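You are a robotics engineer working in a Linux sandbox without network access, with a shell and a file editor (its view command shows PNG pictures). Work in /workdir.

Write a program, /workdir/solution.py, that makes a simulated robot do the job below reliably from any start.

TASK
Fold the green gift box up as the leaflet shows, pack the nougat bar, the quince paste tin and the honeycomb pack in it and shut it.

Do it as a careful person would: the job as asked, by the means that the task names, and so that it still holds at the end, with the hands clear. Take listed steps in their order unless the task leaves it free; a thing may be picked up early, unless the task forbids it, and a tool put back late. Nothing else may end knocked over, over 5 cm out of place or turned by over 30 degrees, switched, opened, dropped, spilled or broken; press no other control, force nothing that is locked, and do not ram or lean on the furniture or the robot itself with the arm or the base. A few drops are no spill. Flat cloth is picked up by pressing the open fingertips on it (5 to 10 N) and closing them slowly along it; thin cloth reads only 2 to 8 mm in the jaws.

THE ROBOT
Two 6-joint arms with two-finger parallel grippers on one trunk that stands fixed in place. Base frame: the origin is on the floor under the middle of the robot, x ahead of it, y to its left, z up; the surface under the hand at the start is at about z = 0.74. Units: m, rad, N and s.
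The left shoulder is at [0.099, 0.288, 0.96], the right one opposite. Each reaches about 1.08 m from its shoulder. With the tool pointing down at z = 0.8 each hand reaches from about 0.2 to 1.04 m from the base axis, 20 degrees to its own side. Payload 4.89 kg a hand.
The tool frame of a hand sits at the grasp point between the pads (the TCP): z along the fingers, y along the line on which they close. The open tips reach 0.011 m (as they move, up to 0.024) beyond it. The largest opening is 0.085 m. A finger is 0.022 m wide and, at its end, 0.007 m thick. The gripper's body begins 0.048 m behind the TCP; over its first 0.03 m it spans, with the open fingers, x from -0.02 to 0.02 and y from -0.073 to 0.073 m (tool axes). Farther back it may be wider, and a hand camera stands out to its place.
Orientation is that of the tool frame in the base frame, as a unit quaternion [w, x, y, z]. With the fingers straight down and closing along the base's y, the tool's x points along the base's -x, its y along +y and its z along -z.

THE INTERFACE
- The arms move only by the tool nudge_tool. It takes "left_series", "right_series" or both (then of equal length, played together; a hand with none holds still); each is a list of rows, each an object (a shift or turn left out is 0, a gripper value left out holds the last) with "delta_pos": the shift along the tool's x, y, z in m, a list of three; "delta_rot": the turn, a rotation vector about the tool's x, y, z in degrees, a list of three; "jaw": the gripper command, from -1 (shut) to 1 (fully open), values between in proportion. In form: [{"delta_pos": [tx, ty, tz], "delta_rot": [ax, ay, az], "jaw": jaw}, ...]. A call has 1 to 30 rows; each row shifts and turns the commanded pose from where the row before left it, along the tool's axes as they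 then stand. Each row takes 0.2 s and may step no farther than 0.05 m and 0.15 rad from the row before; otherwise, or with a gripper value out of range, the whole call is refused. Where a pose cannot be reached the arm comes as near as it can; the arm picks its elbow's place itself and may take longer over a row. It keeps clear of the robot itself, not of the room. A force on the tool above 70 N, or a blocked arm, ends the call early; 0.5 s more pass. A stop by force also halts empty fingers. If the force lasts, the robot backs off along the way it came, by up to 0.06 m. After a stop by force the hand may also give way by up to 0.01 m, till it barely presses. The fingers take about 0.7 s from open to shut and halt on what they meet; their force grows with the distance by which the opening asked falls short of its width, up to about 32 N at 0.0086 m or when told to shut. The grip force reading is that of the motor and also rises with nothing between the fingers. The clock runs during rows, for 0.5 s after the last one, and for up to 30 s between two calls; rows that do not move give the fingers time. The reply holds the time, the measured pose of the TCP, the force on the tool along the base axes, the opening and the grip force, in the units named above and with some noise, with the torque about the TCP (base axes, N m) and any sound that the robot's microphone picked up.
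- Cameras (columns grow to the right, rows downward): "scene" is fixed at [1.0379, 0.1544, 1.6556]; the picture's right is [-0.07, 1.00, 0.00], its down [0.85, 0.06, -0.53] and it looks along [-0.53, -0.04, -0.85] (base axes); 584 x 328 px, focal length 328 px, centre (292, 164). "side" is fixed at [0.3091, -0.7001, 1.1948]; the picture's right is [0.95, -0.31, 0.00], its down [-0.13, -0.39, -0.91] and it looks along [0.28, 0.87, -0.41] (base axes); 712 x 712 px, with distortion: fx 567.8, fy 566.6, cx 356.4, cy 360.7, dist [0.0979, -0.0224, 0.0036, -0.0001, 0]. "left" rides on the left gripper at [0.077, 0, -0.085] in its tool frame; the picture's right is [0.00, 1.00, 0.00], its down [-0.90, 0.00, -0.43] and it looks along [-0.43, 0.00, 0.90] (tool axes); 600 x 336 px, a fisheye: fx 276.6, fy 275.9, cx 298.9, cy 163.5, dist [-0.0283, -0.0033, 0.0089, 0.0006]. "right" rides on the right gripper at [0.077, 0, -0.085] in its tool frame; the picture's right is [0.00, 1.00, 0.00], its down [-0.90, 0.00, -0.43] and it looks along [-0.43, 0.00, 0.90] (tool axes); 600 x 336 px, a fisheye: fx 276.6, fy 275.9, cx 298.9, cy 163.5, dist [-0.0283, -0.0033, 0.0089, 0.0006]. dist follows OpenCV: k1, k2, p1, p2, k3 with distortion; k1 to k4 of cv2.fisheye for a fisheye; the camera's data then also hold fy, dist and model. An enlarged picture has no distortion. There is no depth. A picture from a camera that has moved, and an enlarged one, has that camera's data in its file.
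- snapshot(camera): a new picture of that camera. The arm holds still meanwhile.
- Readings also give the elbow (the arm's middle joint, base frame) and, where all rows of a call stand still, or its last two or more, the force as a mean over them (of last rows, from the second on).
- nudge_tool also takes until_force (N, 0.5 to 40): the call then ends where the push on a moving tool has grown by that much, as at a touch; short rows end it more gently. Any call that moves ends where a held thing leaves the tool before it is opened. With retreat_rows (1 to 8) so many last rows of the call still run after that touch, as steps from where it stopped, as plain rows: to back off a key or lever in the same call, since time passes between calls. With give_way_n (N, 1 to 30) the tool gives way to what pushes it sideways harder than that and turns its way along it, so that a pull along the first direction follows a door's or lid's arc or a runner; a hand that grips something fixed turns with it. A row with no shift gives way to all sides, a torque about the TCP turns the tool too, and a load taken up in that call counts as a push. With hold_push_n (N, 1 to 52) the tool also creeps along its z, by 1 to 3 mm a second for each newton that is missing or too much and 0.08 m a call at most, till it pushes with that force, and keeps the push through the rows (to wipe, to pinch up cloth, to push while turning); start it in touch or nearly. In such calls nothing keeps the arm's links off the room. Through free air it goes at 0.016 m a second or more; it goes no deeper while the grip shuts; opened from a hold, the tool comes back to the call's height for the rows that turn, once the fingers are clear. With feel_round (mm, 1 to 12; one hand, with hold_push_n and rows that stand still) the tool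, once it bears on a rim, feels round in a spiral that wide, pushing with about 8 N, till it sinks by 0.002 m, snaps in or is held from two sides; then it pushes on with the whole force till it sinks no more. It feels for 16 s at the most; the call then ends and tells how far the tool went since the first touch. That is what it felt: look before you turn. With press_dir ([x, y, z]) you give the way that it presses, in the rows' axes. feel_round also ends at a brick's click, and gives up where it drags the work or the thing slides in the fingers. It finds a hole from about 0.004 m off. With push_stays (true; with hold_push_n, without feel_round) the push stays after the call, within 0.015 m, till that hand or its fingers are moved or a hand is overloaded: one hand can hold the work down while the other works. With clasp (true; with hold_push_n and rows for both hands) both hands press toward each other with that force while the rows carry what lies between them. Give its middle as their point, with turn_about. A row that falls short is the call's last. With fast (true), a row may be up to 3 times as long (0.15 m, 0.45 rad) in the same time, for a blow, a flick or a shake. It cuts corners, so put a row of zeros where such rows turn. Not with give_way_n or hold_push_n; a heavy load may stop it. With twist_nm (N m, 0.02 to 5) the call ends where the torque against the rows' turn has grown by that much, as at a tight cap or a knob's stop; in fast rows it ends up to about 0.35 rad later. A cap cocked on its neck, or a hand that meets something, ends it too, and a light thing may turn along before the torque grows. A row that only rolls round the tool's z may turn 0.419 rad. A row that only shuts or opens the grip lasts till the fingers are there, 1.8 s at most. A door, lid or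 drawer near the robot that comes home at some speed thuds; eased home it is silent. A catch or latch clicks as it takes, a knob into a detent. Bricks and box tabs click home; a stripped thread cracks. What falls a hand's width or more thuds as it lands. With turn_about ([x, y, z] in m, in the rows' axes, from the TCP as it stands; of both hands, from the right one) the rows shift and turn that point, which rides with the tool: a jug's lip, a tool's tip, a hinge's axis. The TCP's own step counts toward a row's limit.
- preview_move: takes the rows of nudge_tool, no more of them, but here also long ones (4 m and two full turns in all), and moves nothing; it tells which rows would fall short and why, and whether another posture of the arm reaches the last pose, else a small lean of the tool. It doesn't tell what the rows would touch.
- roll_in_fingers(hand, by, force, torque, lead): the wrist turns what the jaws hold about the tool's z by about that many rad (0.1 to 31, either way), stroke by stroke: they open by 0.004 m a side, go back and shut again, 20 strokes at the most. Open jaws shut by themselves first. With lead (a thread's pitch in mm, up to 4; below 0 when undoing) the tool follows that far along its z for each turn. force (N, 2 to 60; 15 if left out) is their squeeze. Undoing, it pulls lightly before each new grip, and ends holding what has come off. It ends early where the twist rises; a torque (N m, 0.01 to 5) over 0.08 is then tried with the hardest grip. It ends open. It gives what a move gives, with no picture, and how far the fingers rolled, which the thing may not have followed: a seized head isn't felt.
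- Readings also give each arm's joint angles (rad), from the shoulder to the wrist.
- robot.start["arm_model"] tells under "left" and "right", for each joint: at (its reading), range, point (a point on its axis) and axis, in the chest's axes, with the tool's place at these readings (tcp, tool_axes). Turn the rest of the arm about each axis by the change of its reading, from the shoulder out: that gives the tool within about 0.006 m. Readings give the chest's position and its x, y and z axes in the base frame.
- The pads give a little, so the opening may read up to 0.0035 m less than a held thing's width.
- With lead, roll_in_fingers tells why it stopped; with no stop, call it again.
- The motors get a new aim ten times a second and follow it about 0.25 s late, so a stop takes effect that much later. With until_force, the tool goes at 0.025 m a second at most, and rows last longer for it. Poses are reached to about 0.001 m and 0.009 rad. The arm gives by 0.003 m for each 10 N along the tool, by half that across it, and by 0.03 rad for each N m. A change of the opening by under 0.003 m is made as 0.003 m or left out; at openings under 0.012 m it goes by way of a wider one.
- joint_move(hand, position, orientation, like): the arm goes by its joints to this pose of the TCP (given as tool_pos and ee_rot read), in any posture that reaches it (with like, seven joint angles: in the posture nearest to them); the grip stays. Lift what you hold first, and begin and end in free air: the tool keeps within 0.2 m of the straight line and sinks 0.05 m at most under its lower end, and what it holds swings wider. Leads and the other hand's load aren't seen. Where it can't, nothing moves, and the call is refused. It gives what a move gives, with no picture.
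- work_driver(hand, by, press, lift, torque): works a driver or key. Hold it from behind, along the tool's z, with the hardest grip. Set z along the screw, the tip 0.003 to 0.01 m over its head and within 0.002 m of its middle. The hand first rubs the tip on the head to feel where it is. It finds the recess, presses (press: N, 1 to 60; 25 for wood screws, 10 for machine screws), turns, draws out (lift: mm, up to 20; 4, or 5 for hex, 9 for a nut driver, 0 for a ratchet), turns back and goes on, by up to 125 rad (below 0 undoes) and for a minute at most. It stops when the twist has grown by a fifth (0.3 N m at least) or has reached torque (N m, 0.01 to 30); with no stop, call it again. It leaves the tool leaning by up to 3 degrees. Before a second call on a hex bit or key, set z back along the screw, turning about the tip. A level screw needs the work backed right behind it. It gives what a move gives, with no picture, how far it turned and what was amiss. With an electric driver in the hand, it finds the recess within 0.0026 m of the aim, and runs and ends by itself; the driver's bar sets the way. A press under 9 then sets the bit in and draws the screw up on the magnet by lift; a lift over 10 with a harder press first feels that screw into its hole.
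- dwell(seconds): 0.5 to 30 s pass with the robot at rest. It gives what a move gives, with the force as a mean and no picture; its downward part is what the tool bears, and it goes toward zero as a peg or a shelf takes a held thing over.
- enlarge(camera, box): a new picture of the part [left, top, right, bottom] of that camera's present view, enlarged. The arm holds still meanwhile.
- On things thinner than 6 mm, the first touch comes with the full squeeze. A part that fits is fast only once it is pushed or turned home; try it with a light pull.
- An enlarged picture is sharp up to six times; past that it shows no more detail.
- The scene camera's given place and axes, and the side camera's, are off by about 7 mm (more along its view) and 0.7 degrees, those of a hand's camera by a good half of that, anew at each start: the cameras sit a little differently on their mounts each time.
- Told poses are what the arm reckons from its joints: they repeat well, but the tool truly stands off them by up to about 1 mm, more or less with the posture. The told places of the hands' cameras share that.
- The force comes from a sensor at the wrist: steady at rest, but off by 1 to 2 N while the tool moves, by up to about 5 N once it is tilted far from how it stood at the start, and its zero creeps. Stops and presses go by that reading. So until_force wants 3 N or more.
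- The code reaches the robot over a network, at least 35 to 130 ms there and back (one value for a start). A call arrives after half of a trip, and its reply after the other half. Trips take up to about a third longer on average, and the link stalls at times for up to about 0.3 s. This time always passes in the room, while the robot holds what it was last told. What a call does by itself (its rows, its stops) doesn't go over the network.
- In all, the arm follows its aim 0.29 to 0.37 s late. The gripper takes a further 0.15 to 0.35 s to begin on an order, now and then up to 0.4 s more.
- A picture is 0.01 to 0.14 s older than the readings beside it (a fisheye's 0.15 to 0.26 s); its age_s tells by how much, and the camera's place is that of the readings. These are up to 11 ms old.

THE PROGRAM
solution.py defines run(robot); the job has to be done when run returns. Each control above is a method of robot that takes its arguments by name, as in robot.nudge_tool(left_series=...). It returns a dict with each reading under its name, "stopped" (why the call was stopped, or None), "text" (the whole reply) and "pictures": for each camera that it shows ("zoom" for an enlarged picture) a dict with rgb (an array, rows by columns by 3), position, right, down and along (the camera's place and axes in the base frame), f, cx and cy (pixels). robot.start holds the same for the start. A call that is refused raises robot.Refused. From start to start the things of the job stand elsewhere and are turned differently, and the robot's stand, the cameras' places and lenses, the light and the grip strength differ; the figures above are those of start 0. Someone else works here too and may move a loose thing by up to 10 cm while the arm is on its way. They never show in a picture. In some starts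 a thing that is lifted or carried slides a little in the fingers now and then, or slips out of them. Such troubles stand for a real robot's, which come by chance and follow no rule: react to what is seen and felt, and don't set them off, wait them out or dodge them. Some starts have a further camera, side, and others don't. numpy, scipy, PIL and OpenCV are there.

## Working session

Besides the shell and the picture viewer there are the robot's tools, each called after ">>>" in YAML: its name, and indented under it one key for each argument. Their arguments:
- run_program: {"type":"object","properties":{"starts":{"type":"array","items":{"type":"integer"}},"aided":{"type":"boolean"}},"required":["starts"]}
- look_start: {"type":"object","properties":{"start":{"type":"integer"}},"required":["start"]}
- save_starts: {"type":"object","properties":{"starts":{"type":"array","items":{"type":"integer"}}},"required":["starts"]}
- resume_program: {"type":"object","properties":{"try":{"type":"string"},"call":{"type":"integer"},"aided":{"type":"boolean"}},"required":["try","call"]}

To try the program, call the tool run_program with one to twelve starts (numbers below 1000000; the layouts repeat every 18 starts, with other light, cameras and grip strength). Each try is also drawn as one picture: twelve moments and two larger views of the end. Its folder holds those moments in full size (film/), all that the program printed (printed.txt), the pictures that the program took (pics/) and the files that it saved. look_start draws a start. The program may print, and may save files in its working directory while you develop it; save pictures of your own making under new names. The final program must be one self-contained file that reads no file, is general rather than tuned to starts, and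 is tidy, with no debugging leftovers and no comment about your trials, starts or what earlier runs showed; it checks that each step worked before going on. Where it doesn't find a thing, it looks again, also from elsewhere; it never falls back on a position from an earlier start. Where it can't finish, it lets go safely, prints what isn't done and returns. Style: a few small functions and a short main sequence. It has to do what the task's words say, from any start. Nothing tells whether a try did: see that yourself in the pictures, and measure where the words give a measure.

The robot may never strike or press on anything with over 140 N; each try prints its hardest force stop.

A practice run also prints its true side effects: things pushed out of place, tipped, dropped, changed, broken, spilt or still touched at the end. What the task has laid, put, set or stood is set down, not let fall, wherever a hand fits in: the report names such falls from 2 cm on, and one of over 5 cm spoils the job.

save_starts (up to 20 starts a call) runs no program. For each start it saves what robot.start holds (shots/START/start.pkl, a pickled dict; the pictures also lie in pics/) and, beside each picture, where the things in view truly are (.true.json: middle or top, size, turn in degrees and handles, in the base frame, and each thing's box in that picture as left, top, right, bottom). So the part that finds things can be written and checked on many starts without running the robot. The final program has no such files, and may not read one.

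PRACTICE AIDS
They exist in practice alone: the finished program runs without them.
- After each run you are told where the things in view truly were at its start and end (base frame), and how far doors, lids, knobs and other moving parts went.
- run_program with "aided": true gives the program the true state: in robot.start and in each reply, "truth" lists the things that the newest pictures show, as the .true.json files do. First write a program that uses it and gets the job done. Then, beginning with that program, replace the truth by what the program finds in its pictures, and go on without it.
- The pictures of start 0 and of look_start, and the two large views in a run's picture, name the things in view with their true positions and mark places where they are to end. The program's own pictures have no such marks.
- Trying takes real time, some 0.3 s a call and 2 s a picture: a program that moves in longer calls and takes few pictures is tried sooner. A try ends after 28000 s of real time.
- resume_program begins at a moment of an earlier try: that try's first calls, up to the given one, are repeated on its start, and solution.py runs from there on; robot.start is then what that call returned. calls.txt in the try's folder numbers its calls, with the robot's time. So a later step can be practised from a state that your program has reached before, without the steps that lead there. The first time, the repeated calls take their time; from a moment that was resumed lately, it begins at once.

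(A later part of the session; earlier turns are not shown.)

>>> run_program:
  starts: [9004,9008,9012,9000,9002,9003,9005,9006,9009,9011,9013,9017]

```text
start 9004: the program ran to its end; ended at 568 s after 292 calls; force stops 0; side effects: none; picture: runs/027_start9004/film.png
truly, at the start (base frame, m): green gift box middle [0.699, 0.144, 0.741], turned -159.0 degrees; nougat bar middle [0.695, -0.258, 0.749], turned -22.0 degrees; green gift box inside top [0.7, 0.14, 0.743], turned -159.0 degrees; quince paste tin middle [0.53, 0.494, 0.749], turned -121.0 degrees; honeycomb pack middle [0.816, 0.47, 0.749], turned -141.0 degrees; green gift box right lid wing middle [0.654, -0.084, 0.741], turned to 0.0 degrees (shut 90.0, open 0.0); green gift box front wall middle [0.664, 0.237, 0.741], turned to 0.0 degrees (shut 90.0, open 0.0); green gift box right front ear middle [0.538, 0.188, 0.741], turned to -0.0 degrees (shut 90.0, open 0.0); green gift box tuck flap middle [0.801, -0.128, 0.741], turned to -0.0 degrees (shut 90.0, open 0.0); green gift box lid middle [0.768, -0.04, 0.741], turned to 0.0 degrees (shut 90.0, open 0.0); green gift box right back ear middle [0.607, 0.005, 0.741], turned to 0.0 degrees (shut 90.0, open 0.0); green gift box left front ear middle [0.791, 0.283, 0.741], turned to -0.0 degrees (shut 90.0, open 0.0); green gift box back wall middle [0.734, 0.051, 0.741], turned to -0.0 degrees (shut 90.0, open 0.0); green gift box right outer wall middle [0.567, 0.095, 0.741], turned to 0.0 degrees (shut 90.0, open 0.0); green gift box right wall top middle [0.533, 0.082, 0.741], turned to 0.0 degrees (shut 90.0, open 0.0); green gift box right inner wall middle [0.5, 0.07, 0.741], turned to 0.0 degrees (shut 90.0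, open 0.0)
truly, at the end (base frame, m): green gift box middle [0.618, 0.001, 0.741], turned -90.0 degrees; nougat bar middle [0.614, 0.0, 0.752], turned 90.0 degrees; green gift box inside top [0.622, 0.001, 0.743], turned -90.0 degrees; quince paste tin middle [0.615, 0.003, 0.77], turned 90.0 degrees; honeycomb pack middle [0.615, 0.006, 0.788], turned 90.0 degrees; green gift box right wall top middle [0.619, -0.104, 0.806], turned to 92.8 degrees (shut 90.0, open 0.0); green gift box left wall top middle [0.618, 0.107, 0.806], turned to 91.1 degrees (shut 90.0, open 0.0); green gift box right front ear middle [0.582, -0.104, 0.773], turned to 89.6 degrees (shut 90.0, open 0.0); green gift box left front ear middle [0.581, 0.106, 0.773], turned to 89.6 degrees (shut 90.0, open 0.0); green gift box right lid wing middle [0.618, -0.096, 0.781], turned to 88.5 degrees (shut 90.0, open 0.0); green gift box left lid wing middle [0.617, 0.099, 0.781], turned to 89.0 degrees (shut 90.0, open 0.0); green gift box right outer wall middle [0.619, -0.107, 0.774], turned to 89.6 degrees (shut 90.0, open 0.0); green gift box left outer wall middle [0.618, 0.11, 0.774], turned to 89.6 degrees (shut 90.0, open 0.0); green gift box right inner wall middle [0.619, -0.1, 0.774], turned to 87.1 degrees (shut 90.0, open 0.0); green gift box left inner wall middle [0.618, 0.103, 0.774], turned to 88.3 degrees (shut 90.0, open 0.0); green gift box right back ear middle [0.655, -0.103, 0.772], turned to 89.6 degrees (shut 90.0, open 0.0)
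truly, parts that move: green gift box right lid wing turns from 90 (shut) to 0 (open) degrees: 0 at the start, 0 to 96 on the way, 88.5 at the end; green gift box front wall turns from 90 (shut) to 0 (open) degrees: 0 at the start, 0 to 157.2 on the way, 89.2 at the end; green gift box right front ear turns from 90 (shut) to 0 (open) degrees: -0 at the start, -65.4 to 152.8 on the way, 89.6 at the end; green gift box tuck flap turns from 90 (shut) to 0 (open) degrees: -0 at the start, -0 to 107.5 on the way, 90.2 at the end; green gift box lid turns from 90 (shut) to 0 (open) degrees: 0 at the start, -5.2 to 89.5 on the way, 89.5 at the end; green gift box right back ear turns from 90 (shut) to 0 (open) degrees: 0 at the start, -42.8 to 151.5 on the way, 89.6 at the end; green gift box left front ear turns from 90 (shut) to 0 (open) degrees: -0 at the start, -65.4 to 152 on the way, 89.6 at the end; green gift box back wall turns from 90 (shut) to 0 (open) degrees: -0 at the start, -0 to 152.3 on the way, 91.2 at the end
The box is folded, packed and shut.

start 9008: the program ran to its end; ended at 520 s after 275 calls; force stops 0; side effects: none; picture: runs/027_start9008/film.png
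truly, at the start (base frame, m): green gift box middle [0.611, -0.052, 0.741], turned -133.0 degrees; nougat bar middle [0.612, -0.483, 0.749], turned 113.0 degrees; green gift box inside top [0.613, -0.055, 0.743], turned -133.0 degrees; quince paste tin middle [0.569, 0.268, 0.749], turned 40.0 degrees; honeycomb pack middle [0.759, 0.262, 0.749], turned 107.0 degrees; green gift box right wall top middle [0.489, -0.181, 0.741], turned to 0.0 degrees (shut 90.0, open 0.0); green gift box right outer wall middle [0.514, -0.155, 0.741], turned to 0.0 degrees (shut 90.0, open 0.0); green gift box right inner wall middle [0.465, -0.206, 0.741], turned to 0.0 degrees (shut 90.0, open 0.0); green gift box right back ear middle [0.589, -0.217, 0.741], turned to 0.0 degrees (shut 90.0, open 0.0); green gift box left front ear middle [0.632, 0.113, 0.741], turned to -0.0 degrees (shut 90.0, open 0.0); green gift box right front ear middle [0.447, -0.083, 0.741], turned to -0.0 degrees (shut 90.0, open 0.0); green gift box right lid wing middle [0.671, -0.276, 0.741], turned to 0.0 degrees (shut 90.0, open 0.0); green gift box back wall middle [0.683, -0.12, 0.741], turned to -0.0 degrees (shut 90.0, open 0.0); green gift box left wall top middle [0.732, 0.076, 0.741], turned to 0.0 degrees (shut 90.0, open 0.0); green gift box left outer wall middle [0.707, 0.05, 0.741], turned to 0.0 degrees (shut 90.0, open 0.0); green gift box left inner wall middle [0.756, 0.102, 0.741], turned to 0.0 degrees (shut 90.0, open 0.0)
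truly, at the end (base frame, m): green gift box middle [0.622, 0.002, 0.741], turned -90.0 degrees; nougat bar middle [0.618, 0.001, 0.752], turned -90.0 degrees; green gift box inside top [0.626, 0.002, 0.743], turned -90.0 degrees; quince paste tin middle [0.62, 0.003, 0.77], turned -90.0 degrees; honeycomb pack middle [0.62, 0.004, 0.788], turned 91.0 degrees; green gift box right wall top middle [0.623, -0.103, 0.806], turned to 92.6 degrees (shut 90.0, open 0.0); green gift box left wall top middle [0.622, 0.108, 0.806], turned to 91.2 degrees (shut 90.0, open 0.0); green gift box right front ear middle [0.586, -0.103, 0.773], turned to 89.6 degrees (shut 90.0, open 0.0); green gift box right lid wing middle [0.622, -0.095, 0.782], turned to 88.7 degrees (shut 90.0, open 0.0); green gift box left front ear middle [0.585, 0.107, 0.773], turned to 89.6 degrees (shut 90.0, open 0.0); green gift box left lid wing middle [0.621, 0.1, 0.782], turned to 89.0 degrees (shut 90.0, open 0.0); green gift box right outer wall middle [0.623, -0.106, 0.774], turned to 89.6 degrees (shut 90.0, open 0.0); green gift box left outer wall middle [0.622, 0.111, 0.774], turned to 89.6 degrees (shut 90.0, open 0.0); green gift box right inner wall middle [0.623, -0.099, 0.774], turned to 87.1 degrees (shut 90.0, open 0.0); green gift box left inner wall middle [0.622, 0.104, 0.774], turned to 88.2 degrees (shut 90.0, open 0.0); green gift box right back ear middle [0.659, -0.103, 0.772], turned to 89.6 degrees (shut 90.0, open 0.0)
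truly, parts that move: green gift box right wall top turns from 90 (shut) to 0 (open) degrees: 0 at the start, 0 to 94.1 on the way, 92.6 at the end; green gift box right outer wall turns from 90 (shut) to 0 (open) degrees: 0 at the start, 0 to 90.5 on the way, 89.6 at the end; green gift box right inner wall turns from 90 (shut) to 0 (open) degrees: 0 at the start, 0 to 129 on the way, 87.1 at the end; green gift box right back ear turns from 90 (shut) to 0 (open) degrees: 0 at the start, -51.1 to 151.8 on the way, 89.6 at the end; green gift box left front ear turns from 90 (shut) to 0 (open) degrees: -0 at the start, -69.1 to 153.1 on the way, 89.6 at the end; green gift box right front ear turns from 90 (shut) to 0 (open) degrees: -0 at the start, -69.1 to 155.6 on the way, 89.6 at the end; green gift box right lid wing turns from 90 (shut) to 0 (open) degrees: 0 at the start, 0 to 95.5 on the way, 88.7 at the end; green gift box back wall turns from 90 (shut) to 0 (open) degrees: -0 at the start, -0 to 154.5 on the way, 91.2 at the end
The box is folded, packed and shut.

start 9012: the program ran to its end; ended at 606 s after 328 calls; force stops 0; side effects: none; picture: runs/027_start9012/film.png
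truly, at the start (base frame, m): green gift box middle [0.732, -0.09, 0.741], turned -13.0 degrees; nougat bar middle [0.753, -0.34, 0.749], turned 24.0 degrees; green gift box inside top [0.732, -0.086, 0.743], turned -13.0 degrees; quince paste tin middle [0.579, 0.441, 0.749], turned -159.0 degrees; honeycomb pack middle [0.693, 0.351, 0.749], turned 174.0 degrees; green gift box left lid wing middle [0.657, 0.13, 0.741], turned to 0.0 degrees (shut 90.0, open 0.0); green gift box left back ear middle [0.621, 0.035, 0.741], turned to 0.0 degrees (shut 90.0, open 0.0); green gift box front wall middle [0.71, -0.186, 0.741], turned to 0.0 degrees (shut 90.0, open 0.0); green gift box left front ear middle [0.578, -0.156, 0.741], turned to -0.0 degrees (shut 90.0, open 0.0); green gift box left inner wall middle [0.525, -0.043, 0.741], turned to 0.0 degrees (shut 90.0, open 0.0); green gift box left wall top middle [0.559, -0.051, 0.741], turned to 0.0 degrees (shut 90.0, open 0.0); green gift box left outer wall middle [0.594, -0.059, 0.741], turned to 0.0 degrees (shut 90.0, open 0.0); green gift box right front ear middle [0.842, -0.215, 0.741], turned to -0.0 degrees (shut 90.0, open 0.0); green gift box lid middle [0.775, 0.102, 0.741], turned to 0.0 degrees (shut 90.0, open 0.0); green gift box tuck flap middle [0.795, 0.193, 0.741], turned to -0.0 degrees (shut 90.0, open 0.0); green gift box back wall middle [0.753, 0.007, 0.741], turned to -0.0 degrees (shut 90.0, open 0.0)
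truly, at the end (base frame, m): green gift box middle [0.61, -0.006, 0.741], turned -87.0 degrees; nougat bar middle [0.605, -0.008, 0.752], turned 93.0 degrees; green gift box inside top [0.614, -0.006, 0.743], turned -87.0 degrees; quince paste tin middle [0.607, -0.006, 0.77], turned 93.0 degrees; honeycomb pack middle [0.608, -0.006, 0.788], turned 93.0 degrees; green gift box right wall top middle [0.616, -0.111, 0.806], turned to 92.6 degrees (shut 90.0, open 0.0); green gift box left wall top middle [0.604, 0.099, 0.806], turned to 93.0 degrees (shut 90.0, open 0.0); green gift box right front ear middle [0.579, -0.113, 0.773], turned to 89.6 degrees (shut 90.0, open 0.0); green gift box left front ear middle [0.567, 0.097, 0.773], turned to 89.6 degrees (shut 90.0, open 0.0); green gift box right lid wing middle [0.614, -0.104, 0.781], turned to 88.4 degrees (shut 90.0, open 0.0); green gift box left lid wing middle [0.604, 0.091, 0.781], turned to 88.9 degrees (shut 90.0, open 0.0); green gift box right outer wall middle [0.616, -0.114, 0.774], turned to 89.6 degrees (shut 90.0, open 0.0); green gift box left outer wall middle [0.604, 0.102, 0.774], turned to 89.6 degrees (shut 90.0, open 0.0); green gift box right inner wall middle [0.615, -0.108, 0.774], turned to 87.4 degrees (shut 90.0, open 0.0); green gift box left inner wall middle [0.605, 0.095, 0.774], turned to 86.5 degrees (shut 90.0, open 0.0); green gift box right back ear middle [0.651, -0.109, 0.772], turned to 89.6 degrees (shut 90.0, open 0.0)
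truly, parts that move: green gift box left lid wing turns from 90 (shut) to 0 (open) degrees: 0 at the start, -0.7 to 96.3 on the way, 88.9 at the end; green gift box left back ear turns from 90 (shut) to 0 (open) degrees: 0 at the start, -45.1 to 149 on the way, 89.6 at the end; green gift box front wall turns from 90 (shut) to 0 (open) degrees: 0 at the start, 0 to 157.3 on the way, 89.2 at the end; green gift box left front ear turns from 90 (shut) to 0 (open) degrees: -0 at the start, -65.7 to 153.7 on the way, 89.6 at the end; green gift box left inner wall turns from 90 (shut) to 0 (open) degrees: 0 at the start, 0 to 131 on the way, 86.5 at the end; green gift box left wall top turns from 90 (shut) to 0 (open) degrees: 0 at the start, -0.5 to 94.3 on the way, 93 at the end; green gift box left outer wall turns from 90 (shut) to 0 (open) degrees: 0 at the start, 0 to 90.5 on the way, 89.6 at the end; green gift box right front ear turns from 90 (shut) to 0 (open) degrees: -0 at the start, -65.7 to 152.7 on the way, 89.6 at the end
The box is folded, packed and shut.

start 9000: the program ran to its end; ended at 511 s after 268 calls; force stops 0; side effects: none; picture: runs/027_start9000/film.png
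truly, at the start (base frame, m): green gift box middle [0.45, 0.082, 0.741], turned -84.0 degrees; nougat bar middle [0.539, -0.22, 0.749], turned 166.0 degrees; green gift box inside top [0.454, 0.083, 0.743], turned -84.0 degrees; quince paste tin middle [0.46, 0.486, 0.749], turned -146.0 degrees; honeycomb pack middle [0.398, 0.383, 0.749], turned -177.0 degrees; green gift box right back ear middle [0.561, -0.042, 0.741], turned to 0.0 degrees (shut 90.0, open 0.0); green gift box right lid wing middle [0.66, -0.018, 0.741], turned to 0.0 degrees (shut 90.0, open 0.0); green gift box right outer wall middle [0.465, -0.058, 0.741], turned to 0.0 degrees (shut 90.0, open 0.0); green gift box right wall top middle [0.468, -0.094, 0.741], turned to 0.0 degrees (shut 90.0, open 0.0); green gift box back wall middle [0.549, 0.092, 0.741], turned to -0.0 degrees (shut 90.0, open 0.0); green gift box right inner wall middle [0.472, -0.129, 0.741], turned to 0.0 degrees (shut 90.0, open 0.0); green gift box lid middle [0.646, 0.102, 0.741], turned to -0.0 degrees (shut 90.0, open 0.0); green gift box right front ear middle [0.367, -0.062, 0.741], turned to -0.0 degrees (shut 90.0, open 0.0); green gift box tuck flap middle [0.739, 0.112, 0.741], turned to -0.0 degrees (shut 90.0, open 0.0); green gift box front wall middle [0.352, 0.072, 0.741], turned to 0.0 degrees (shut 90.0, open 0.0); green gift box left back ear middle [0.534, 0.226, 0.741], turned to 0.0 degrees (shut 90.0, open 0.0)
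truly, at the end (base frame, m): green gift box middle [0.618, 0.001, 0.741], turned -90.0 degrees; nougat bar middle [0.613, -0.002, 0.752], turned -90.0 degrees; green gift box inside top [0.622, 0.001, 0.743], turned -90.0 degrees; quince paste tin middle [0.616, 0.001, 0.77], turned 90.0 degrees; honeycomb pack middle [0.615, 0.002, 0.788], turned 90.0 degrees; green gift box right wall top middle [0.618, -0.104, 0.806], turned to 93.2 degrees (shut 90.0, open 0.0); green gift box left wall top middle [0.618, 0.106, 0.806], turned to 91.8 degrees (shut 90.0, open 0.0); green gift box right front ear middle [0.581, -0.104, 0.773], turned to 89.6 degrees (shut 90.0, open 0.0); green gift box left front ear middle [0.581, 0.106, 0.773], turned to 89.6 degrees (shut 90.0, open 0.0); green gift box right lid wing middle [0.618, -0.097, 0.781], turned to 88.0 degrees (shut 90.0, open 0.0); green gift box left lid wing middle [0.618, 0.098, 0.781], turned to 88.7 degrees (shut 90.0, open 0.0); green gift box right outer wall middle [0.618, -0.108, 0.774], turned to 89.6 degrees (shut 90.0, open 0.0); green gift box left outer wall middle [0.618, 0.109, 0.774], turned to 89.6 degrees (shut 90.0, open 0.0); green gift box right inner wall middle [0.618, -0.101, 0.774], turned to 87.2 degrees (shut 90.0, open 0.0); green gift box left inner wall middle [0.618, 0.102, 0.774], turned to 87.9 degrees (shut 90.0, open 0.0); green gift box right back ear middle [0.654, -0.104, 0.772], turned to 89.6 degrees (shut 90.0, open 0.0)
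truly, parts that move: green gift box right back ear turns from 90 (shut) to 0 (open) degrees: 0 at the start, -46.4 to 149.8 on the way, 89.6 at the end; green gift box right lid wing turns from 90 (shut) to 0 (open) degrees: 0 at the start, 0 to 95.7 on the way, 88 at the end; green gift box right outer wall turns from 90 (shut) to 0 (open) degrees: 0 at the start, 0 to 90.5 on the way, 89.6 at the end; green gift box right wall top turns from 90 (shut) to 0 (open) degrees: 0 at the start, -0.4 to 95 on the way, 93.2 at the end; green gift box back wall turns from 90 (shut) to 0 (open) degrees: -0 at the start, -0 to 153.2 on the way, 91.2 at the end; green gift box right inner wall turns from 90 (shut) to 0 (open) degrees: 0 at the start, 0 to 133.5 on the way, 87.2 at the end; green gift box lid turns from 90 (shut) to 0 (open) degrees: -0 at the start, -5.2 to 90 on the way, 90 at the end; green gift box right front ear turns from 90 (shut) to 0 (open) degrees: -0 at the start, -68.3 to 154.1 on the way, 89.6 at the end
The box is folded, packed and shut.

start 9002: the program ran to its end; ended at 606 s after 332 calls; force stops 0; side effects: none; picture: runs/027_start9002/film.png
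truly, at the start (base frame, m): green gift box middle [0.668, -0.049, 0.741], turned 153.0 degrees; nougat bar middle [0.569, -0.426, 0.749], turned 158.0 degrees; green gift box inside top [0.667, -0.052, 0.743], turned 153.0 degrees; quince paste tin middle [0.474, 0.272, 0.749], turned 16.0 degrees; honeycomb pack middle [0.668, 0.401, 0.749], turned -34.0 degrees; green gift box lid middle [0.58, -0.224, 0.741], turned to 0.0 degrees (shut 90.0, open 0.0); green gift box back wall middle [0.624, -0.137, 0.741], turned to -0.0 degrees (shut 90.0, open 0.0); green gift box tuck flap middle [0.537, -0.308, 0.741], turned to -0.0 degrees (shut 90.0, open 0.0); green gift box right lid wing middle [0.471, -0.171, 0.741], turned to 0.0 degrees (shut 90.0, open 0.0); green gift box left lid wing middle [0.687, -0.28, 0.741], turned to 0.0 degrees (shut 90.0, open 0.0); green gift box right back ear middle [0.504, -0.075, 0.741], turned to 0.0 degrees (shut 90.0, open 0.0); green gift box left back ear middle [0.745, -0.197, 0.741], turned to 0.0 degrees (shut 90.0, open 0.0); green gift box right front ear middle [0.592, 0.099, 0.741], turned to -0.0 degrees (shut 90.0, open 0.0); green gift box right outer wall middle [0.543, 0.015, 0.741], turned to 0.0 degrees (shut 90.0, open 0.0); green gift box left outer wall middle [0.794, -0.112, 0.741], turned to 0.0 degrees (shut 90.0, open 0.0); green gift box right inner wall middle [0.479, 0.047, 0.741], turned to 0.0 degrees (shut 90.0, open 0.0)
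truly, at the end (base frame, m): green gift box middle [0.618, 0.001, 0.741], turned -90.0 degrees; nougat bar middle [0.613, -0.001, 0.752], turned -90.0 degrees; green gift box inside top [0.622, 0.001, 0.743], turned -90.0 degrees; quince paste tin middle [0.615, 0.003, 0.77], turned -90.0 degrees; honeycomb pack middle [0.616, 0.004, 0.788], turned -90.0 degrees; green gift box right wall top middle [0.618, -0.104, 0.806], turned to 92.7 degrees (shut 90.0, open 0.0); green gift box left wall top middle [0.619, 0.106, 0.806], turned to 91.4 degrees (shut 90.0, open 0.0); green gift box right front ear middle [0.581, -0.104, 0.773], turned to 89.6 degrees (shut 90.0, open 0.0); green gift box left front ear middle [0.582, 0.106, 0.773], turned to 89.6 degrees (shut 90.0, open 0.0); green gift box right lid wing middle [0.617, -0.097, 0.781], turned to 88.4 degrees (shut 90.0, open 0.0); green gift box left lid wing middle [0.618, 0.098, 0.781], turned to 88.9 degrees (shut 90.0, open 0.0); green gift box right outer wall middle [0.618, -0.108, 0.774], turned to 89.6 degrees (shut 90.0, open 0.0); green gift box left outer wall middle [0.619, 0.109, 0.774], turned to 89.6 degrees (shut 90.0, open 0.0); green gift box right inner wall middle [0.618, -0.101, 0.774], turned to 87.3 degrees (shut 90.0, open 0.0); green gift box left inner wall middle [0.619, 0.102, 0.774], turned to 88.1 degrees (shut 90.0, open 0.0); green gift box right back ear middle [0.654, -0.104, 0.772], turned to 89.6 degrees (shut 90.0, open 0.0)
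truly, parts that move: green gift box lid turns from 90 (shut) to 0 (open) degrees: 0 at the start, -5.3 to 89.9 on the way, 89.9 at the end; green gift box back wall turns from 90 (shut) to 0 (open) degrees: -0 at the start, -0 to 153.1 on the way, 91.2 at the end; green gift box tuck flap turns from 90 (shut) to 0 (open) degrees: -0 at the start, -0 to 112.8 on the way, 89.8 at the end; green gift box right lid wing turns from 90 (shut) to 0 (open) degrees: 0 at the start, 0 to 96.3 on the way, 88.4 at the end; green gift box left lid wing turns from 90 (shut) to 0 (open) degrees: 0 at the start, -0.2 to 96.3 on the way, 88.9 at the end; green gift box right back ear turns from 90 (shut) to 0 (open) degrees: 0 at the start, -45.9 to 150.3 on the way, 89.6 at the end; green gift box left back ear turns from 90 (shut) to 0 (open) degrees: 0 at the start, -45.9 to 150.2 on the way, 89.6 at the end; green gift box right front ear turns from 90 (shut) to 0 (open) degrees: -0 at the start, -64.4 to 154.3 on the way, 89.6 at the end
The box is folded, packed and shut.

start 9003: the program ran to its end; ended at 520 s after 278 calls; force stops 0; side effects: none; picture: runs/027_start9003/film.png
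truly, at the start (base frame, m): green gift box middle [0.648, -0.067, 0.741], turned -97.0 degrees; nougat bar middle [0.653, -0.518, 0.749], turned -166.0 degrees; green gift box inside top [0.652, -0.068, 0.743], turned -97.0 degrees; quince paste tin middle [0.545, 0.288, 0.749], turned 118.0 degrees; honeycomb pack middle [0.744, 0.23, 0.749], turned 116.0 degrees; green gift box right front ear middle [0.535, -0.189, 0.741], turned to -0.0 degrees (shut 90.0, open 0.0); green gift box left inner wall middle [0.674, 0.143, 0.741], turned to 0.0 degrees (shut 90.0, open 0.0); green gift box right wall top middle [0.627, -0.243, 0.741], turned to 0.0 degrees (shut 90.0, open 0.0); green gift box right inner wall middle [0.623, -0.278, 0.741], turned to 0.0 degrees (shut 90.0, open 0.0); green gift box right outer wall middle [0.631, -0.207, 0.741], turned to 0.0 degrees (shut 90.0, open 0.0); green gift box left wall top middle [0.67, 0.108, 0.741], turned to 0.0 degrees (shut 90.0, open 0.0); green gift box left outer wall middle [0.665, 0.073, 0.741], turned to 0.0 degrees (shut 90.0, open 0.0); green gift box left front ear middle [0.568, 0.078, 0.741], turned to -0.0 degrees (shut 90.0, open 0.0); green gift box front wall middle [0.55, -0.055, 0.741], turned to 0.0 degrees (shut 90.0, open 0.0); green gift box right back ear middle [0.729, -0.213, 0.741], turned to 0.0 degrees (shut 90.0, open 0.0); green gift box left back ear middle [0.762, 0.055, 0.741], turned to 0.0 degrees (shut 90.0, open 0.0)
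truly, at the end (base frame, m): green gift box middle [0.618, -0.001, 0.741], turned -89.0 degrees; nougat bar middle [0.614, -0.004, 0.752], turned -89.0 degrees; green gift box inside top [0.622, -0.001, 0.743], turned -89.0 degrees; quince paste tin middle [0.614, -0.002, 0.77], turned 91.0 degrees; honeycomb pack middle [0.615, -0.002, 0.788], turned 91.0 degrees; green gift box left wall top middle [0.617, 0.104, 0.806], turned to 91.4 degrees (shut 90.0, open 0.0); green gift box right wall top middle [0.619, -0.107, 0.806], turned to 92.6 degrees (shut 90.0, open 0.0); green gift box right front ear middle [0.582, -0.107, 0.773], turned to 89.6 degrees (shut 90.0, open 0.0); green gift box left front ear middle [0.58, 0.103, 0.773], turned to 89.6 degrees (shut 90.0, open 0.0); green gift box right lid wing middle [0.618, -0.099, 0.781], turned to 88.7 degrees (shut 90.0, open 0.0); green gift box left lid wing middle [0.616, 0.096, 0.781], turned to 88.7 degrees (shut 90.0, open 0.0); green gift box right outer wall middle [0.619, -0.11, 0.774], turned to 89.6 degrees (shut 90.0, open 0.0); green gift box left outer wall middle [0.617, 0.107, 0.774], turned to 89.6 degrees (shut 90.0, open 0.0); green gift box left inner wall middle [0.617, 0.1, 0.774], turned to 88.3 degrees (shut 90.0, open 0.0); green gift box right inner wall middle [0.618, -0.103, 0.774], turned to 87.1 degrees (shut 90.0, open 0.0); green gift box right back ear middle [0.654, -0.106, 0.772], turned to 89.6 degrees (shut 90.0, open 0.0)
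truly, parts that move: green gift box right front ear turns from 90 (shut) to 0 (open) degrees: -0 at the start, -66.9 to 152.4 on the way, 89.6 at the end; green gift box left inner wall turns from 90 (shut) to 0 (open) degrees: 0 at the start, 0 to 133.7 on the way, 88.3 at the end; green gift box right wall top turns from 90 (shut) to 0 (open) degrees: 0 at the start, 0 to 94.1 on the way, 92.6 at the end; green gift box right inner wall turns from 90 (shut) to 0 (open) degrees: 0 at the start, 0 to 133.2 on the way, 87.1 at the end; green gift box right outer wall turns from 90 (shut) to 0 (open) degrees: 0 at the start, 0 to 90.5 on the way, 89.6 at the end; green gift box left wall top turns from 90 (shut) to 0 (open) degrees: 0 at the start, -0.7 to 94.1 on the way, 91.4 at the end; green gift box left outer wall turns from 90 (shut) to 0 (open) degrees: 0 at the start, 0 to 90.5 on the way, 89.6 at the end; green gift box left front ear turns from 90 (shut) to 0 (open) degrees: -0 at the start, -66.9 to 153.9 on the way, 89.6 at the end
The box is folded, packed and shut.

start 9005: the program ran to its end; ended at 530 s after 285 calls; force stops 0; side effects: none; picture: runs/027_start9005/film.png
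truly, at the start (base frame, m): green gift box middle [0.571, -0.029, 0.741], turned -144.0 degrees; nougat bar middle [0.657, -0.437, 0.749], turned 35.0 degrees; green gift box inside top [0.573, -0.033, 0.743], turned -144.0 degrees; quince paste tin middle [0.531, 0.194, 0.749], turned -77.0 degrees; honeycomb pack middle [0.659, 0.296, 0.749], turned 4.0 degrees; green gift box tuck flap middle [0.743, -0.263, 0.741], turned to -0.0 degrees (shut 90.0, open 0.0); green gift box right lid wing middle [0.59, -0.261, 0.741], turned to 0.0 degrees (shut 90.0, open 0.0); green gift box lid middle [0.687, -0.188, 0.741], turned to 0.0 degrees (shut 90.0, open 0.0); green gift box left front ear middle [0.622, 0.129, 0.741], turned to -0.0 degrees (shut 90.0, open 0.0); green gift box right back ear middle [0.52, -0.188, 0.741], turned to 0.0 degrees (shut 90.0, open 0.0); green gift box back wall middle [0.63, -0.109, 0.741], turned to -0.0 degrees (shut 90.0, open 0.0); green gift box left lid wing middle [0.786, -0.117, 0.741], turned to 0.0 degrees (shut 90.0, open 0.0); green gift box left inner wall middle [0.742, 0.096, 0.741], turned to 0.0 degrees (shut 90.0, open 0.0); green gift box left wall top middle [0.714, 0.075, 0.741], turned to 0.0 degrees (shut 90.0, open 0.0); green gift box left outer wall middle [0.685, 0.054, 0.741], turned to 0.0 degrees (shut 90.0, open 0.0); green gift box front wall middle [0.513, 0.05, 0.741], turned to 0.0 degrees (shut 90.0, open 0.0)
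truly, at the end (base frame, m): green gift box middle [0.617, -0.001, 0.741], turned -90.0 degrees; nougat bar middle [0.613, -0.004, 0.752], turned 90.0 degrees; green gift box inside top [0.621, -0.001, 0.743], turned -90.0 degrees; quince paste tin middle [0.613, 0.001, 0.77], turned -90.0 degrees; honeycomb pack middle [0.613, 0.002, 0.788], turned -90.0 degrees; green gift box left wall top middle [0.616, 0.104, 0.806], turned to 91.1 degrees (shut 90.0, open 0.0); green gift box right wall top middle [0.618, -0.106, 0.806], turned to 92.5 degrees (shut 90.0, open 0.0); green gift box left front ear middle [0.579, 0.104, 0.773], turned to 89.6 degrees (shut 90.0, open 0.0); green gift box right front ear middle [0.581, -0.106, 0.773], turned to 89.6 degrees (shut 90.0, open 0.0); green gift box right lid wing middle [0.617, -0.099, 0.781], turned to 88.3 degrees (shut 90.0, open 0.0); green gift box left lid wing middle [0.615, 0.097, 0.781], turned to 88.5 degrees (shut 90.0, open 0.0); green gift box right outer wall middle [0.618, -0.109, 0.774], turned to 89.6 degrees (shut 90.0, open 0.0); green gift box left outer wall middle [0.616, 0.108, 0.774], turned to 89.6 degrees (shut 90.0, open 0.0); green gift box left inner wall middle [0.616, 0.101, 0.774], turned to 88.7 degrees (shut 90.0, open 0.0); green gift box right inner wall middle [0.618, -0.103, 0.774], turned to 87.6 degrees (shut 90.0, open 0.0); green gift box right back ear middle [0.653, -0.106, 0.772], turned to 89.6 degrees (shut 90.0, open 0.0)
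truly, parts that move: green gift box tuck flap turns from 90 (shut) to 0 (open) degrees: -0 at the start, -0 to 114.8 on the way, 89.6 at the end; green gift box right lid wing turns from 90 (shut) to 0 (open) degrees: 0 at the start, 0 to 96.4 on the way, 88.3 at the end; green gift box lid turns from 90 (shut) to 0 (open) degrees: 0 at the start, -5.8 to 90 on the way, 90 at the end; green gift box left front ear turns from 90 (shut) to 0 (open) degrees: -0 at the start, -67.7 to 154.1 on the way, 89.6 at the end; green gift box right back ear turns from 90 (shut) to 0 (open) degrees: 0 at the start, -48 to 151.9 on the way, 89.6 at the end; green gift box back wall turns from 90 (shut) to 0 (open) degrees: -0 at the start, -0 to 153.7 on the way, 91.2 at the end; green gift box left lid wing turns from 90 (shut) to 0 (open) degrees: 0 at the start, -0.6 to 96 on the way, 88.5 at the end; green gift box left inner wall turns from 90 (shut) to 0 (open) degrees: 0 at the start, 0 to 136.3 on the way, 88.7 at the end
The box is folded, packed and shut.

start 9006: the program ran to its end; ended at 526 s after 272 calls; force stops 0; side effects: none; picture: runs/027_start9006/film.png
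truly, at the start (base frame, m): green gift box middle [0.728, 0.005, 0.741], turned -137.0 degrees; nougat bar middle [0.728, -0.385, 0.749], turned 92.0 degrees; green gift box inside top [0.73, 0.002, 0.743], turned -137.0 degrees; quince paste tin middle [0.648, 0.363, 0.749], turned 123.0 degrees; honeycomb pack middle [0.759, 0.329, 0.749], turned 2.0 degrees; green gift box right inner wall middle [0.572, -0.14, 0.741], turned to 0.0 degrees (shut 90.0, open 0.0); green gift box right wall top middle [0.598, -0.116, 0.741], turned to 0.0 degrees (shut 90.0, open 0.0); green gift box right outer wall middle [0.624, -0.091, 0.741], turned to 0.0 degrees (shut 90.0, open 0.0); green gift box right front ear middle [0.562, -0.016, 0.741], turned to -0.0 degrees (shut 90.0, open 0.0); green gift box right back ear middle [0.695, -0.159, 0.741], turned to 0.0 degrees (shut 90.0, open 0.0); green gift box right lid wing middle [0.773, -0.223, 0.741], turned to 0.0 degrees (shut 90.0, open 0.0); green gift box front wall middle [0.661, 0.077, 0.741], turned to 0.0 degrees (shut 90.0, open 0.0); green gift box back wall middle [0.795, -0.068, 0.741], turned to -0.0 degrees (shut 90.0, open 0.0); green gift box left front ear middle [0.76, 0.168, 0.741], turned to -0.0 degrees (shut 90.0, open 0.0); green gift box lid middle [0.861, -0.139, 0.741], turned to 0.0 degrees (shut 90.0, open 0.0); green gift box left outer wall middle [0.831, 0.101, 0.741], turned to 0.0 degrees (shut 90.0, open 0.0)
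truly, at the end (base frame, m): green gift box middle [0.659, -0.004, 0.741], turned -89.0 degrees; nougat bar middle [0.654, -0.005, 0.752], turned -89.0 degrees; green gift box inside top [0.663, -0.004, 0.743], turned -89.0 degrees; quince paste tin middle [0.655, -0.004, 0.77], turned 92.0 degrees; honeycomb pack middle [0.655, -0.001, 0.788], turned -89.0 degrees; green gift box left wall top middle [0.657, 0.101, 0.806], turned to 92.7 degrees (shut 90.0, open 0.0); green gift box right wall top middle [0.661, -0.109, 0.806], turned to 92.7 degrees (shut 90.0, open 0.0); green gift box left front ear middle [0.62, 0.101, 0.773], turned to 89.6 degrees (shut 90.0, open 0.0); green gift box right front ear middle [0.624, -0.11, 0.773], turned to 89.6 degrees (shut 90.0, open 0.0); green gift box left lid wing middle [0.656, 0.094, 0.781], turned to 88.8 degrees (shut 90.0, open 0.0); green gift box right lid wing middle [0.66, -0.101, 0.781], turned to 88.4 degrees (shut 90.0, open 0.0); green gift box left outer wall middle [0.657, 0.105, 0.774], turned to 89.6 degrees (shut 90.0, open 0.0); green gift box right outer wall middle [0.661, -0.112, 0.774], turned to 89.6 degrees (shut 90.0, open 0.0); green gift box left inner wall middle [0.657, 0.098, 0.774], turned to 86.9 degrees (shut 90.0, open 0.0); green gift box right inner wall middle [0.661, -0.105, 0.774], turned to 87.3 degrees (shut 90.0, open 0.0); green gift box left back ear middle [0.692, 0.102, 0.772], turned to 89.6 degrees (shut 90.0, open 0.0)
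truly, parts that move: green gift box right inner wall turns from 90 (shut) to 0 (open) degrees: 0 at the start, 0 to 132.7 on the way, 87.3 at the end; green gift box right wall top turns from 90 (shut) to 0 (open) degrees: 0 at the start, -0.6 to 94.3 on the way, 92.7 at the end; green gift box right outer wall turns from 90 (shut) to 0 (open) degrees: 0 at the start, 0 to 90.5 on the way, 89.6 at the end; green gift box right front ear turns from 90 (shut) to 0 (open) degrees: -0 at the start, -58.3 to 153.2 on the way, 89.6 at the end; green gift box right back ear turns from 90 (shut) to 0 (open) degrees: 0 at the start, -43.4 to 149.6 on the way, 89.6 at the end; green gift box right lid wing turns from 90 (shut) to 0 (open) degrees: 0 at the start, -0.2 to 95.4 on the way, 88.4 at the end; green gift box front wall turns from 90 (shut) to 0 (open) degrees: 0 at the start, 0 to 155 on the way, 89.2 at the end; green gift box back wall turns from 90 (shut) to 0 (open) degrees: -0 at the start, -0 to 152.5 on the way, 91.2 at the end
The box is folded, packed and shut.

start 9009: the program ran to its end; ended at 531 s after 273 calls; force stops 0; side effects: none; picture: runs/027_start9009/film.png
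truly, at the start (base frame, m): green gift box middle [0.625, -0.091, 0.741], turned -33.0 degrees; nougat bar middle [0.717, -0.463, 0.749], turned -13.0 degrees; green gift box inside top [0.628, -0.087, 0.743], turned -33.0 degrees; quince paste tin middle [0.524, 0.248, 0.749], turned -151.0 degrees; honeycomb pack middle [0.581, 0.414, 0.749], turned -56.0 degrees; green gift box left lid wing middle [0.63, 0.141, 0.741], turned to 0.0 degrees (shut 90.0, open 0.0); green gift box left back ear middle [0.565, 0.064, 0.741], turned to 0.0 degrees (shut 90.0, open 0.0); green gift box right front ear middle [0.686, -0.246, 0.741], turned to -0.0 degrees (shut 90.0, open 0.0); green gift box front wall middle [0.572, -0.174, 0.741], turned to 0.0 degrees (shut 90.0, open 0.0); green gift box right outer wall middle [0.744, -0.167, 0.741], turned to 0.0 degrees (shut 90.0, open 0.0); green gift box lid middle [0.732, 0.074, 0.741], turned to 0.0 degrees (shut 90.0, open 0.0); green gift box right wall top middle [0.774, -0.186, 0.741], turned to 0.0 degrees (shut 90.0, open 0.0); green gift box tuck flap middle [0.782, 0.153, 0.741], turned to -0.0 degrees (shut 90.0, open 0.0); green gift box left inner wall middle [0.447, 0.024, 0.741], turned to 0.0 degrees (shut 90.0, open 0.0); green gift box left wall top middle [0.477, 0.005, 0.741], turned to 0.0 degrees (shut 90.0, open 0.0); green gift box left outer wall middle [0.507, -0.015, 0.741], turned to 0.0 degrees (shut 90.0, open 0.0)
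truly, at the end (base frame, m): green gift box middle [0.621, -0.001, 0.741], turned -90.0 degrees; nougat bar middle [0.617, -0.002, 0.752], turned 90.0 degrees; green gift box inside top [0.625, -0.001, 0.743], turned -90.0 degrees; quince paste tin middle [0.618, 0.002, 0.77], turned 90.0 degrees; honeycomb pack middle [0.619, 0.003, 0.788], turned -90.0 degrees; green gift box right wall top middle [0.621, -0.106, 0.806], turned to 92.6 degrees (shut 90.0, open 0.0); green gift box left wall top middle [0.622, 0.105, 0.806], turned to 91.4 degrees (shut 90.0, open 0.0); green gift box right front ear middle [0.584, -0.105, 0.773], turned to 89.6 degrees (shut 90.0, open 0.0); green gift box left front ear middle [0.585, 0.105, 0.773], turned to 89.6 degrees (shut 90.0, open 0.0); green gift box right lid wing middle [0.62, -0.098, 0.781], turned to 88.6 degrees (shut 90.0, open 0.0); green gift box left lid wing middle [0.621, 0.097, 0.781], turned to 88.9 degrees (shut 90.0, open 0.0); green gift box right outer wall middle [0.621, -0.109, 0.774], turned to 89.6 degrees (shut 90.0, open 0.0); green gift box left outer wall middle [0.622, 0.108, 0.774], turned to 89.6 degrees (shut 90.0, open 0.0); green gift box right inner wall middle [0.621, -0.102, 0.774], turned to 87.2 degrees (shut 90.0, open 0.0); green gift box left inner wall middle [0.622, 0.101, 0.774], turned to 88.1 degrees (shut 90.0, open 0.0); green gift box right back ear middle [0.657, -0.106, 0.772], turned to 89.6 degrees (shut 90.0, open 0.0)
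truly, parts that move: green gift box left lid wing turns from 90 (shut) to 0 (open) degrees: 0 at the start, -0.1 to 96.3 on the way, 88.9 at the end; green gift box left back ear turns from 90 (shut) to 0 (open) degrees: 0 at the start, -48 to 152.8 on the way, 89.6 at the end; green gift box right front ear turns from 90 (shut) to 0 (open) degrees: -0 at the start, -68.4 to 152.8 on the way, 89.6 at the end; green gift box front wall turns from 90 (shut) to 0 (open) degrees: 0 at the start, 0 to 158.1 on the way, 89.2 at the end; green gift box right outer wall turns from 90 (shut) to 0 (open) degrees: 0 at the start, 0 to 90.5 on the way, 89.6 at the end; green gift box lid turns from 90 (shut) to 0 (open) degrees: 0 at the start, -5.3 to 89.9 on the way, 89.9 at the end; green gift box right wall top turns from 90 (shut) to 0 (open) degrees: 0 at the start, -0.7 to 94.1 on the way, 92.6 at the end; green gift box tuck flap turns from 90 (shut) to 0 (open) degrees: -0 at the start, -0 to 111.7 on the way, 89.8 at the end
The box is folded, packed and shut.

start 9011: the program ran to its end; ended at 508 s after 266 calls; force stops 0; side effects: none; picture: runs/027_start9011/film.png
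truly, at the start (base frame, m): green gift box middle [0.626, -0.046, 0.741], turned -93.0 degrees; nougat bar middle [0.827, -0.458, 0.749], turned 80.0 degrees; green gift box inside top [0.63, -0.046, 0.743], turned -93.0 degrees; quince paste tin middle [0.624, 0.261, 0.749], turned -112.0 degrees; honeycomb pack middle [0.767, 0.214, 0.749], turned -3.0 degrees; green gift box right inner wall middle [0.616, -0.258, 0.741], turned to 0.0 degrees (shut 90.0, open 0.0); green gift box right wall top middle [0.618, -0.223, 0.741], turned to 0.0 degrees (shut 90.0, open 0.0); green gift box right back ear middle [0.717, -0.185, 0.741], turned to 0.0 degrees (shut 90.0, open 0.0); green gift box right outer wall middle [0.619, -0.187, 0.741], turned to 0.0 degrees (shut 90.0, open 0.0); green gift box right lid wing middle [0.818, -0.177, 0.741], turned to 0.0 degrees (shut 90.0, open 0.0); green gift box left inner wall middle [0.636, 0.166, 0.741], turned to 0.0 degrees (shut 90.0, open 0.0); green gift box left wall top middle [0.635, 0.131, 0.741], turned to 0.0 degrees (shut 90.0, open 0.0); green gift box left outer wall middle [0.633, 0.095, 0.741], turned to 0.0 degrees (shut 90.0, open 0.0); green gift box left front ear middle [0.535, 0.093, 0.741], turned to -0.0 degrees (shut 90.0, open 0.0); green gift box right front ear middle [0.522, -0.176, 0.741], turned to -0.0 degrees (shut 90.0, open 0.0); green gift box left back ear middle [0.73, 0.084, 0.741], turned to 0.0 degrees (shut 90.0, open 0.0)
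truly, at the end (base frame, m): green gift box middle [0.616, -0.017, 0.741], turned -90.0 degrees; nougat bar middle [0.612, -0.021, 0.752], turned 90.0 degrees; green gift box inside top [0.62, -0.017, 0.743], turned -90.0 degrees; quince paste tin middle [0.612, -0.018, 0.77], turned 90.0 degrees; honeycomb pack middle [0.612, -0.015, 0.788], turned -90.0 degrees; green gift box right wall top middle [0.617, -0.123, 0.806], turned to 93.2 degrees (shut 90.0, open 0.0); green gift box left wall top middle [0.616, 0.088, 0.806], turned to 92.6 degrees (shut 90.0, open 0.0); green gift box right front ear middle [0.58, -0.123, 0.773], turned to 89.6 degrees (shut 90.0, open 0.0); green gift box left front ear middle [0.579, 0.088, 0.773], turned to 89.6 degrees (shut 90.0, open 0.0); green gift box right lid wing middle [0.616, -0.115, 0.781], turned to 89.0 degrees (shut 90.0, open 0.0); green gift box left lid wing middle [0.615, 0.08, 0.781], turned to 89.0 degrees (shut 90.0, open 0.0); green gift box right outer wall middle [0.617, -0.126, 0.774], turned to 89.6 degrees (shut 90.0, open 0.0); green gift box left outer wall middle [0.616, 0.091, 0.774], turned to 89.6 degrees (shut 90.0, open 0.0); green gift box right inner wall middle [0.616, -0.119, 0.774], turned to 86.2 degrees (shut 90.0, open 0.0); green gift box left inner wall middle [0.616, 0.084, 0.774], turned to 86.7 degrees (shut 90.0, open 0.0); green gift box right back ear middle [0.652, -0.123, 0.772], turned to 89.6 degrees (shut 90.0, open 0.0)
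truly, parts that move: green gift box right inner wall turns from 90 (shut) to 0 (open) degrees: 0 at the start, 0 to 126.6 on the way, 86.2 at the end; green gift box right wall top turns from 90 (shut) to 0 (open) degrees: 0 at the start, -0.7 to 95 on the way, 93.2 at the end; green gift box right back ear turns from 90 (shut) to 0 (open) degrees: 0 at the start, -41 to 149.4 on the way, 89.6 at the end; green gift box right outer wall turns from 90 (shut) to 0 (open) degrees: 0 at the start, 0 to 90.5 on the way, 89.6 at the end; green gift box right lid wing turns from 90 (shut) to 0 (open) degrees: 0 at the start, 0 to 97.3 on the way, 89 at the end; green gift box left inner wall turns from 90 (shut) to 0 (open) degrees: 0 at the start, -0.2 to 132.1 on the way, 86.7 at the end; green gift box left wall top turns from 90 (shut) to 0 (open) degrees: 0 at the start, 0 to 94.1 on the way, 92.6 at the end; green gift box left outer wall turns from 90 (shut) to 0 (open) degrees: 0 at the start, 0 to 90.5 on the way, 89.6 at the end
The box is folded, packed and shut.

start 9013: the program ran to its end; ended at 559 s after 319 calls; force stops 0; side effects: none; picture: runs/027_start9013/film.png
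truly, at the start (base frame, m): green gift box middle [0.743, 0.037, 0.741], turned 157.0 degrees; nougat bar middle [0.826, -0.435, 0.749], turned -61.0 degrees; green gift box inside top [0.741, 0.033, 0.743], turned 157.0 degrees; quince paste tin middle [0.644, 0.366, 0.749], turned -72.0 degrees; honeycomb pack middle [0.797, 0.449, 0.749], turned -10.0 degrees; green gift box tuck flap middle [0.629, -0.23, 0.741], turned to -0.0 degrees (shut 90.0, open 0.0); green gift box left lid wing middle [0.777, -0.193, 0.741], turned to 0.0 degrees (shut 90.0, open 0.0); green gift box lid middle [0.666, -0.144, 0.741], turned to 0.0 degrees (shut 90.0, open 0.0); green gift box right lid wing middle [0.554, -0.098, 0.741], turned to 0.0 degrees (shut 90.0, open 0.0); green gift box back wall middle [0.704, -0.054, 0.741], turned to -0.0 degrees (shut 90.0, open 0.0); green gift box left back ear middle [0.829, -0.106, 0.741], turned to 0.0 degrees (shut 90.0, open 0.0); green gift box right front ear middle [0.657, 0.18, 0.741], turned to -0.0 degrees (shut 90.0, open 0.0); green gift box right back ear middle [0.58, 0.0, 0.741], turned to 0.0 degrees (shut 90.0, open 0.0); green gift box front wall middle [0.781, 0.128, 0.741], turned to 0.0 degrees (shut 90.0, open 0.0); green gift box right inner wall middle [0.548, 0.12, 0.741], turned to -0.0 degrees (shut 90.0, open 0.0); green gift box right wall top middle [0.58, 0.106, 0.741], turned to -0.0 degrees (shut 90.0, open 0.0)
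truly, at the end (base frame, m): green gift box middle [0.656, -0.005, 0.741], turned -88.0 degrees; nougat bar middle [0.652, -0.007, 0.752], turned 92.0 degrees; green gift box inside top [0.66, -0.005, 0.743], turned -88.0 degrees; quince paste tin middle [0.653, -0.003, 0.77], turned -88.0 degrees; honeycomb pack middle [0.653, -0.002, 0.788], turned -89.0 degrees; green gift box left wall top middle [0.653, 0.1, 0.806], turned to 92.6 degrees (shut 90.0, open 0.0); green gift box right wall top middle [0.66, -0.11, 0.806], turned to 92.8 degrees (shut 90.0, open 0.0); green gift box right front ear middle [0.623, -0.111, 0.773], turned to 89.6 degrees (shut 90.0, open 0.0); green gift box left front ear middle [0.616, 0.099, 0.773], turned to 89.6 degrees (shut 90.0, open 0.0); green gift box left lid wing middle [0.652, 0.092, 0.781], turned to 88.7 degrees (shut 90.0, open 0.0); green gift box right lid wing middle [0.659, -0.103, 0.781], turned to 88.7 degrees (shut 90.0, open 0.0); green gift box left outer wall middle [0.653, 0.103, 0.774], turned to 89.6 degrees (shut 90.0, open 0.0); green gift box right outer wall middle [0.66, -0.113, 0.774], turned to 89.6 degrees (shut 90.0, open 0.0); green gift box left inner wall middle [0.653, 0.097, 0.774], turned to 87.1 degrees (shut 90.0, open 0.0); green gift box right inner wall middle [0.66, -0.106, 0.774], turned to 86.9 degrees (shut 90.0, open 0.0); green gift box left back ear middle [0.689, 0.101, 0.772], turned to 89.6 degrees (shut 90.0, open 0.0)
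truly, parts that move: green gift box tuck flap turns from 90 (shut) to 0 (open) degrees: -0 at the start, -0 to 111.4 on the way, 89.9 at the end; green gift box left lid wing turns from 90 (shut) to 0 (open) degrees: 0 at the start, 0 to 96 on the way, 88.7 at the end; green gift box lid turns from 90 (shut) to 0 (open) degrees: 0 at the start, -5.7 to 89.8 on the way, 89.8 at the end; green gift box right lid wing turns from 90 (shut) to 0 (open) degrees: 0 at the start, -0.2 to 96.4 on the way, 88.7 at the end; green gift box back wall turns from 90 (shut) to 0 (open) degrees: -0 at the start, -0 to 151.2 on the way, 91.2 at the end; green gift box left back ear turns from 90 (shut) to 0 (open) degrees: 0 at the start, -38.8 to 151.6 on the way, 89.6 at the end; green gift box right front ear turns from 90 (shut) to 0 (open) degrees: -0 at the start, -62.7 to 153.3 on the way, 89.6 at the end; green gift box right back ear turns from 90 (shut) to 0 (open) degrees: 0 at the start, -38.8 to 149.5 on the way, 89.6 at the end
The box is folded, packed and shut.

start 9017: the program ran to its end; ended at 524 s after 284 calls; force stops 0; side effects: none; picture: runs/027_start9017/film.png
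truly, at the start (base frame, m): green gift box middle [0.573, 0.044, 0.741], turned -146.0 degrees; nougat bar middle [0.584, -0.34, 0.749], turned 121.0 degrees; green gift box inside top [0.575, 0.04, 0.743], turned -146.0 degrees; quince paste tin middle [0.505, 0.417, 0.749], turned -150.0 degrees; honeycomb pack middle [0.766, 0.37, 0.749], turned 21.0 degrees; green gift box left front ear middle [0.631, 0.2, 0.741], turned to -0.0 degrees (shut 90.0, open 0.0); green gift box front wall middle [0.518, 0.126, 0.741], turned to 0.0 degrees (shut 90.0, open 0.0); green gift box right back ear middle [0.515, -0.113, 0.741], turned to 0.0 degrees (shut 90.0, open 0.0); green gift box right lid wing middle [0.582, -0.188, 0.741], turned to 0.0 degrees (shut 90.0, open 0.0); green gift box left outer wall middle [0.69, 0.122, 0.741], turned to 0.0 degrees (shut 90.0, open 0.0); green gift box left wall top middle [0.72, 0.142, 0.741], turned to 0.0 degrees (shut 90.0, open 0.0); green gift box left inner wall middle [0.749, 0.161, 0.741], turned to 0.0 degrees (shut 90.0, open 0.0); green gift box back wall middle [0.628, -0.039, 0.741], turned to -0.0 degrees (shut 90.0, open 0.0); green gift box right outer wall middle [0.456, -0.035, 0.741], turned to -0.0 degrees (shut 90.0, open 0.0); green gift box lid middle [0.682, -0.12, 0.741], turned to 0.0 degrees (shut 90.0, open 0.0); green gift box right wall top middle [0.426, -0.055, 0.741], turned to 0.0 degrees (shut 90.0, open 0.0)
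truly, at the end (base frame, m): green gift box middle [0.62, 0.002, 0.741], turned -88.0 degrees; nougat bar middle [0.615, 0.001, 0.752], turned -87.0 degrees; green gift box inside top [0.624, 0.002, 0.743], turned -88.0 degrees; quince paste tin middle [0.616, 0.003, 0.77], turned 93.0 degrees; honeycomb pack middle [0.617, 0.006, 0.788], turned -87.0 degrees; green gift box right wall top middle [0.625, -0.103, 0.806], turned to 93.2 degrees (shut 90.0, open 0.0); green gift box left wall top middle [0.616, 0.107, 0.806], turned to 91.8 degrees (shut 90.0, open 0.0); green gift box right front ear middle [0.588, -0.104, 0.773], turned to 89.6 degrees (shut 90.0, open 0.0); green gift box left front ear middle [0.579, 0.106, 0.773], turned to 89.6 degrees (shut 90.0, open 0.0); green gift box right lid wing middle [0.624, -0.096, 0.781], turned to 88.0 degrees (shut 90.0, open 0.0); green gift box left lid wing middle [0.616, 0.1, 0.781], turned to 88.6 degrees (shut 90.0, open 0.0); green gift box right outer wall middle [0.625, -0.106, 0.774], turned to 89.6 degrees (shut 90.0, open 0.0); green gift box left outer wall middle [0.616, 0.111, 0.774], turned to 89.6 degrees (shut 90.0, open 0.0); green gift box right inner wall middle [0.625, -0.1, 0.774], turned to 87.2 degrees (shut 90.0, open 0.0); green gift box left inner wall middle [0.616, 0.104, 0.774], turned to 88.0 degrees (shut 90.0, open 0.0); green gift box right back ear middle [0.661, -0.101, 0.772], turned to 89.6 degrees (shut 90.0, open 0.0)
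truly, parts that move: green gift box left front ear turns from 90 (shut) to 0 (open) degrees: -0 at the start, -68.1 to 151.7 on the way, 89.6 at the end; green gift box front wall turns from 90 (shut) to 0 (open) degrees: 0 at the start, 0 to 158 on the way, 89.2 at the end; green gift box right back ear turns from 90 (shut) to 0 (open) degrees: 0 at the start, -47.4 to 152.2 on the way, 89.6 at the end; green gift box right lid wing turns from 90 (shut) to 0 (open) degrees: 0 at the start, -0.2 to 94.5 on the way, 88 at the end; green gift box left outer wall turns from 90 (shut) to 0 (open) degrees: 0 at the start, 0 to 90.5 on the way, 89.6 at the end; green gift box left wall top turns from 90 (shut) to 0 (open) degrees: 0 at the start, -0.4 to 94.5 on the way, 91.8 at the end; green gift box left inner wall turns from 90 (shut) to 0 (open) degrees: 0 at the start, 0 to 132.9 on the way, 88 at the end; green gift box back wall turns from 90 (shut) to 0 (open) degrees: -0 at the start, -0 to 153.5 on the way, 91.2 at the end
The box is folded, packed and shut.
```

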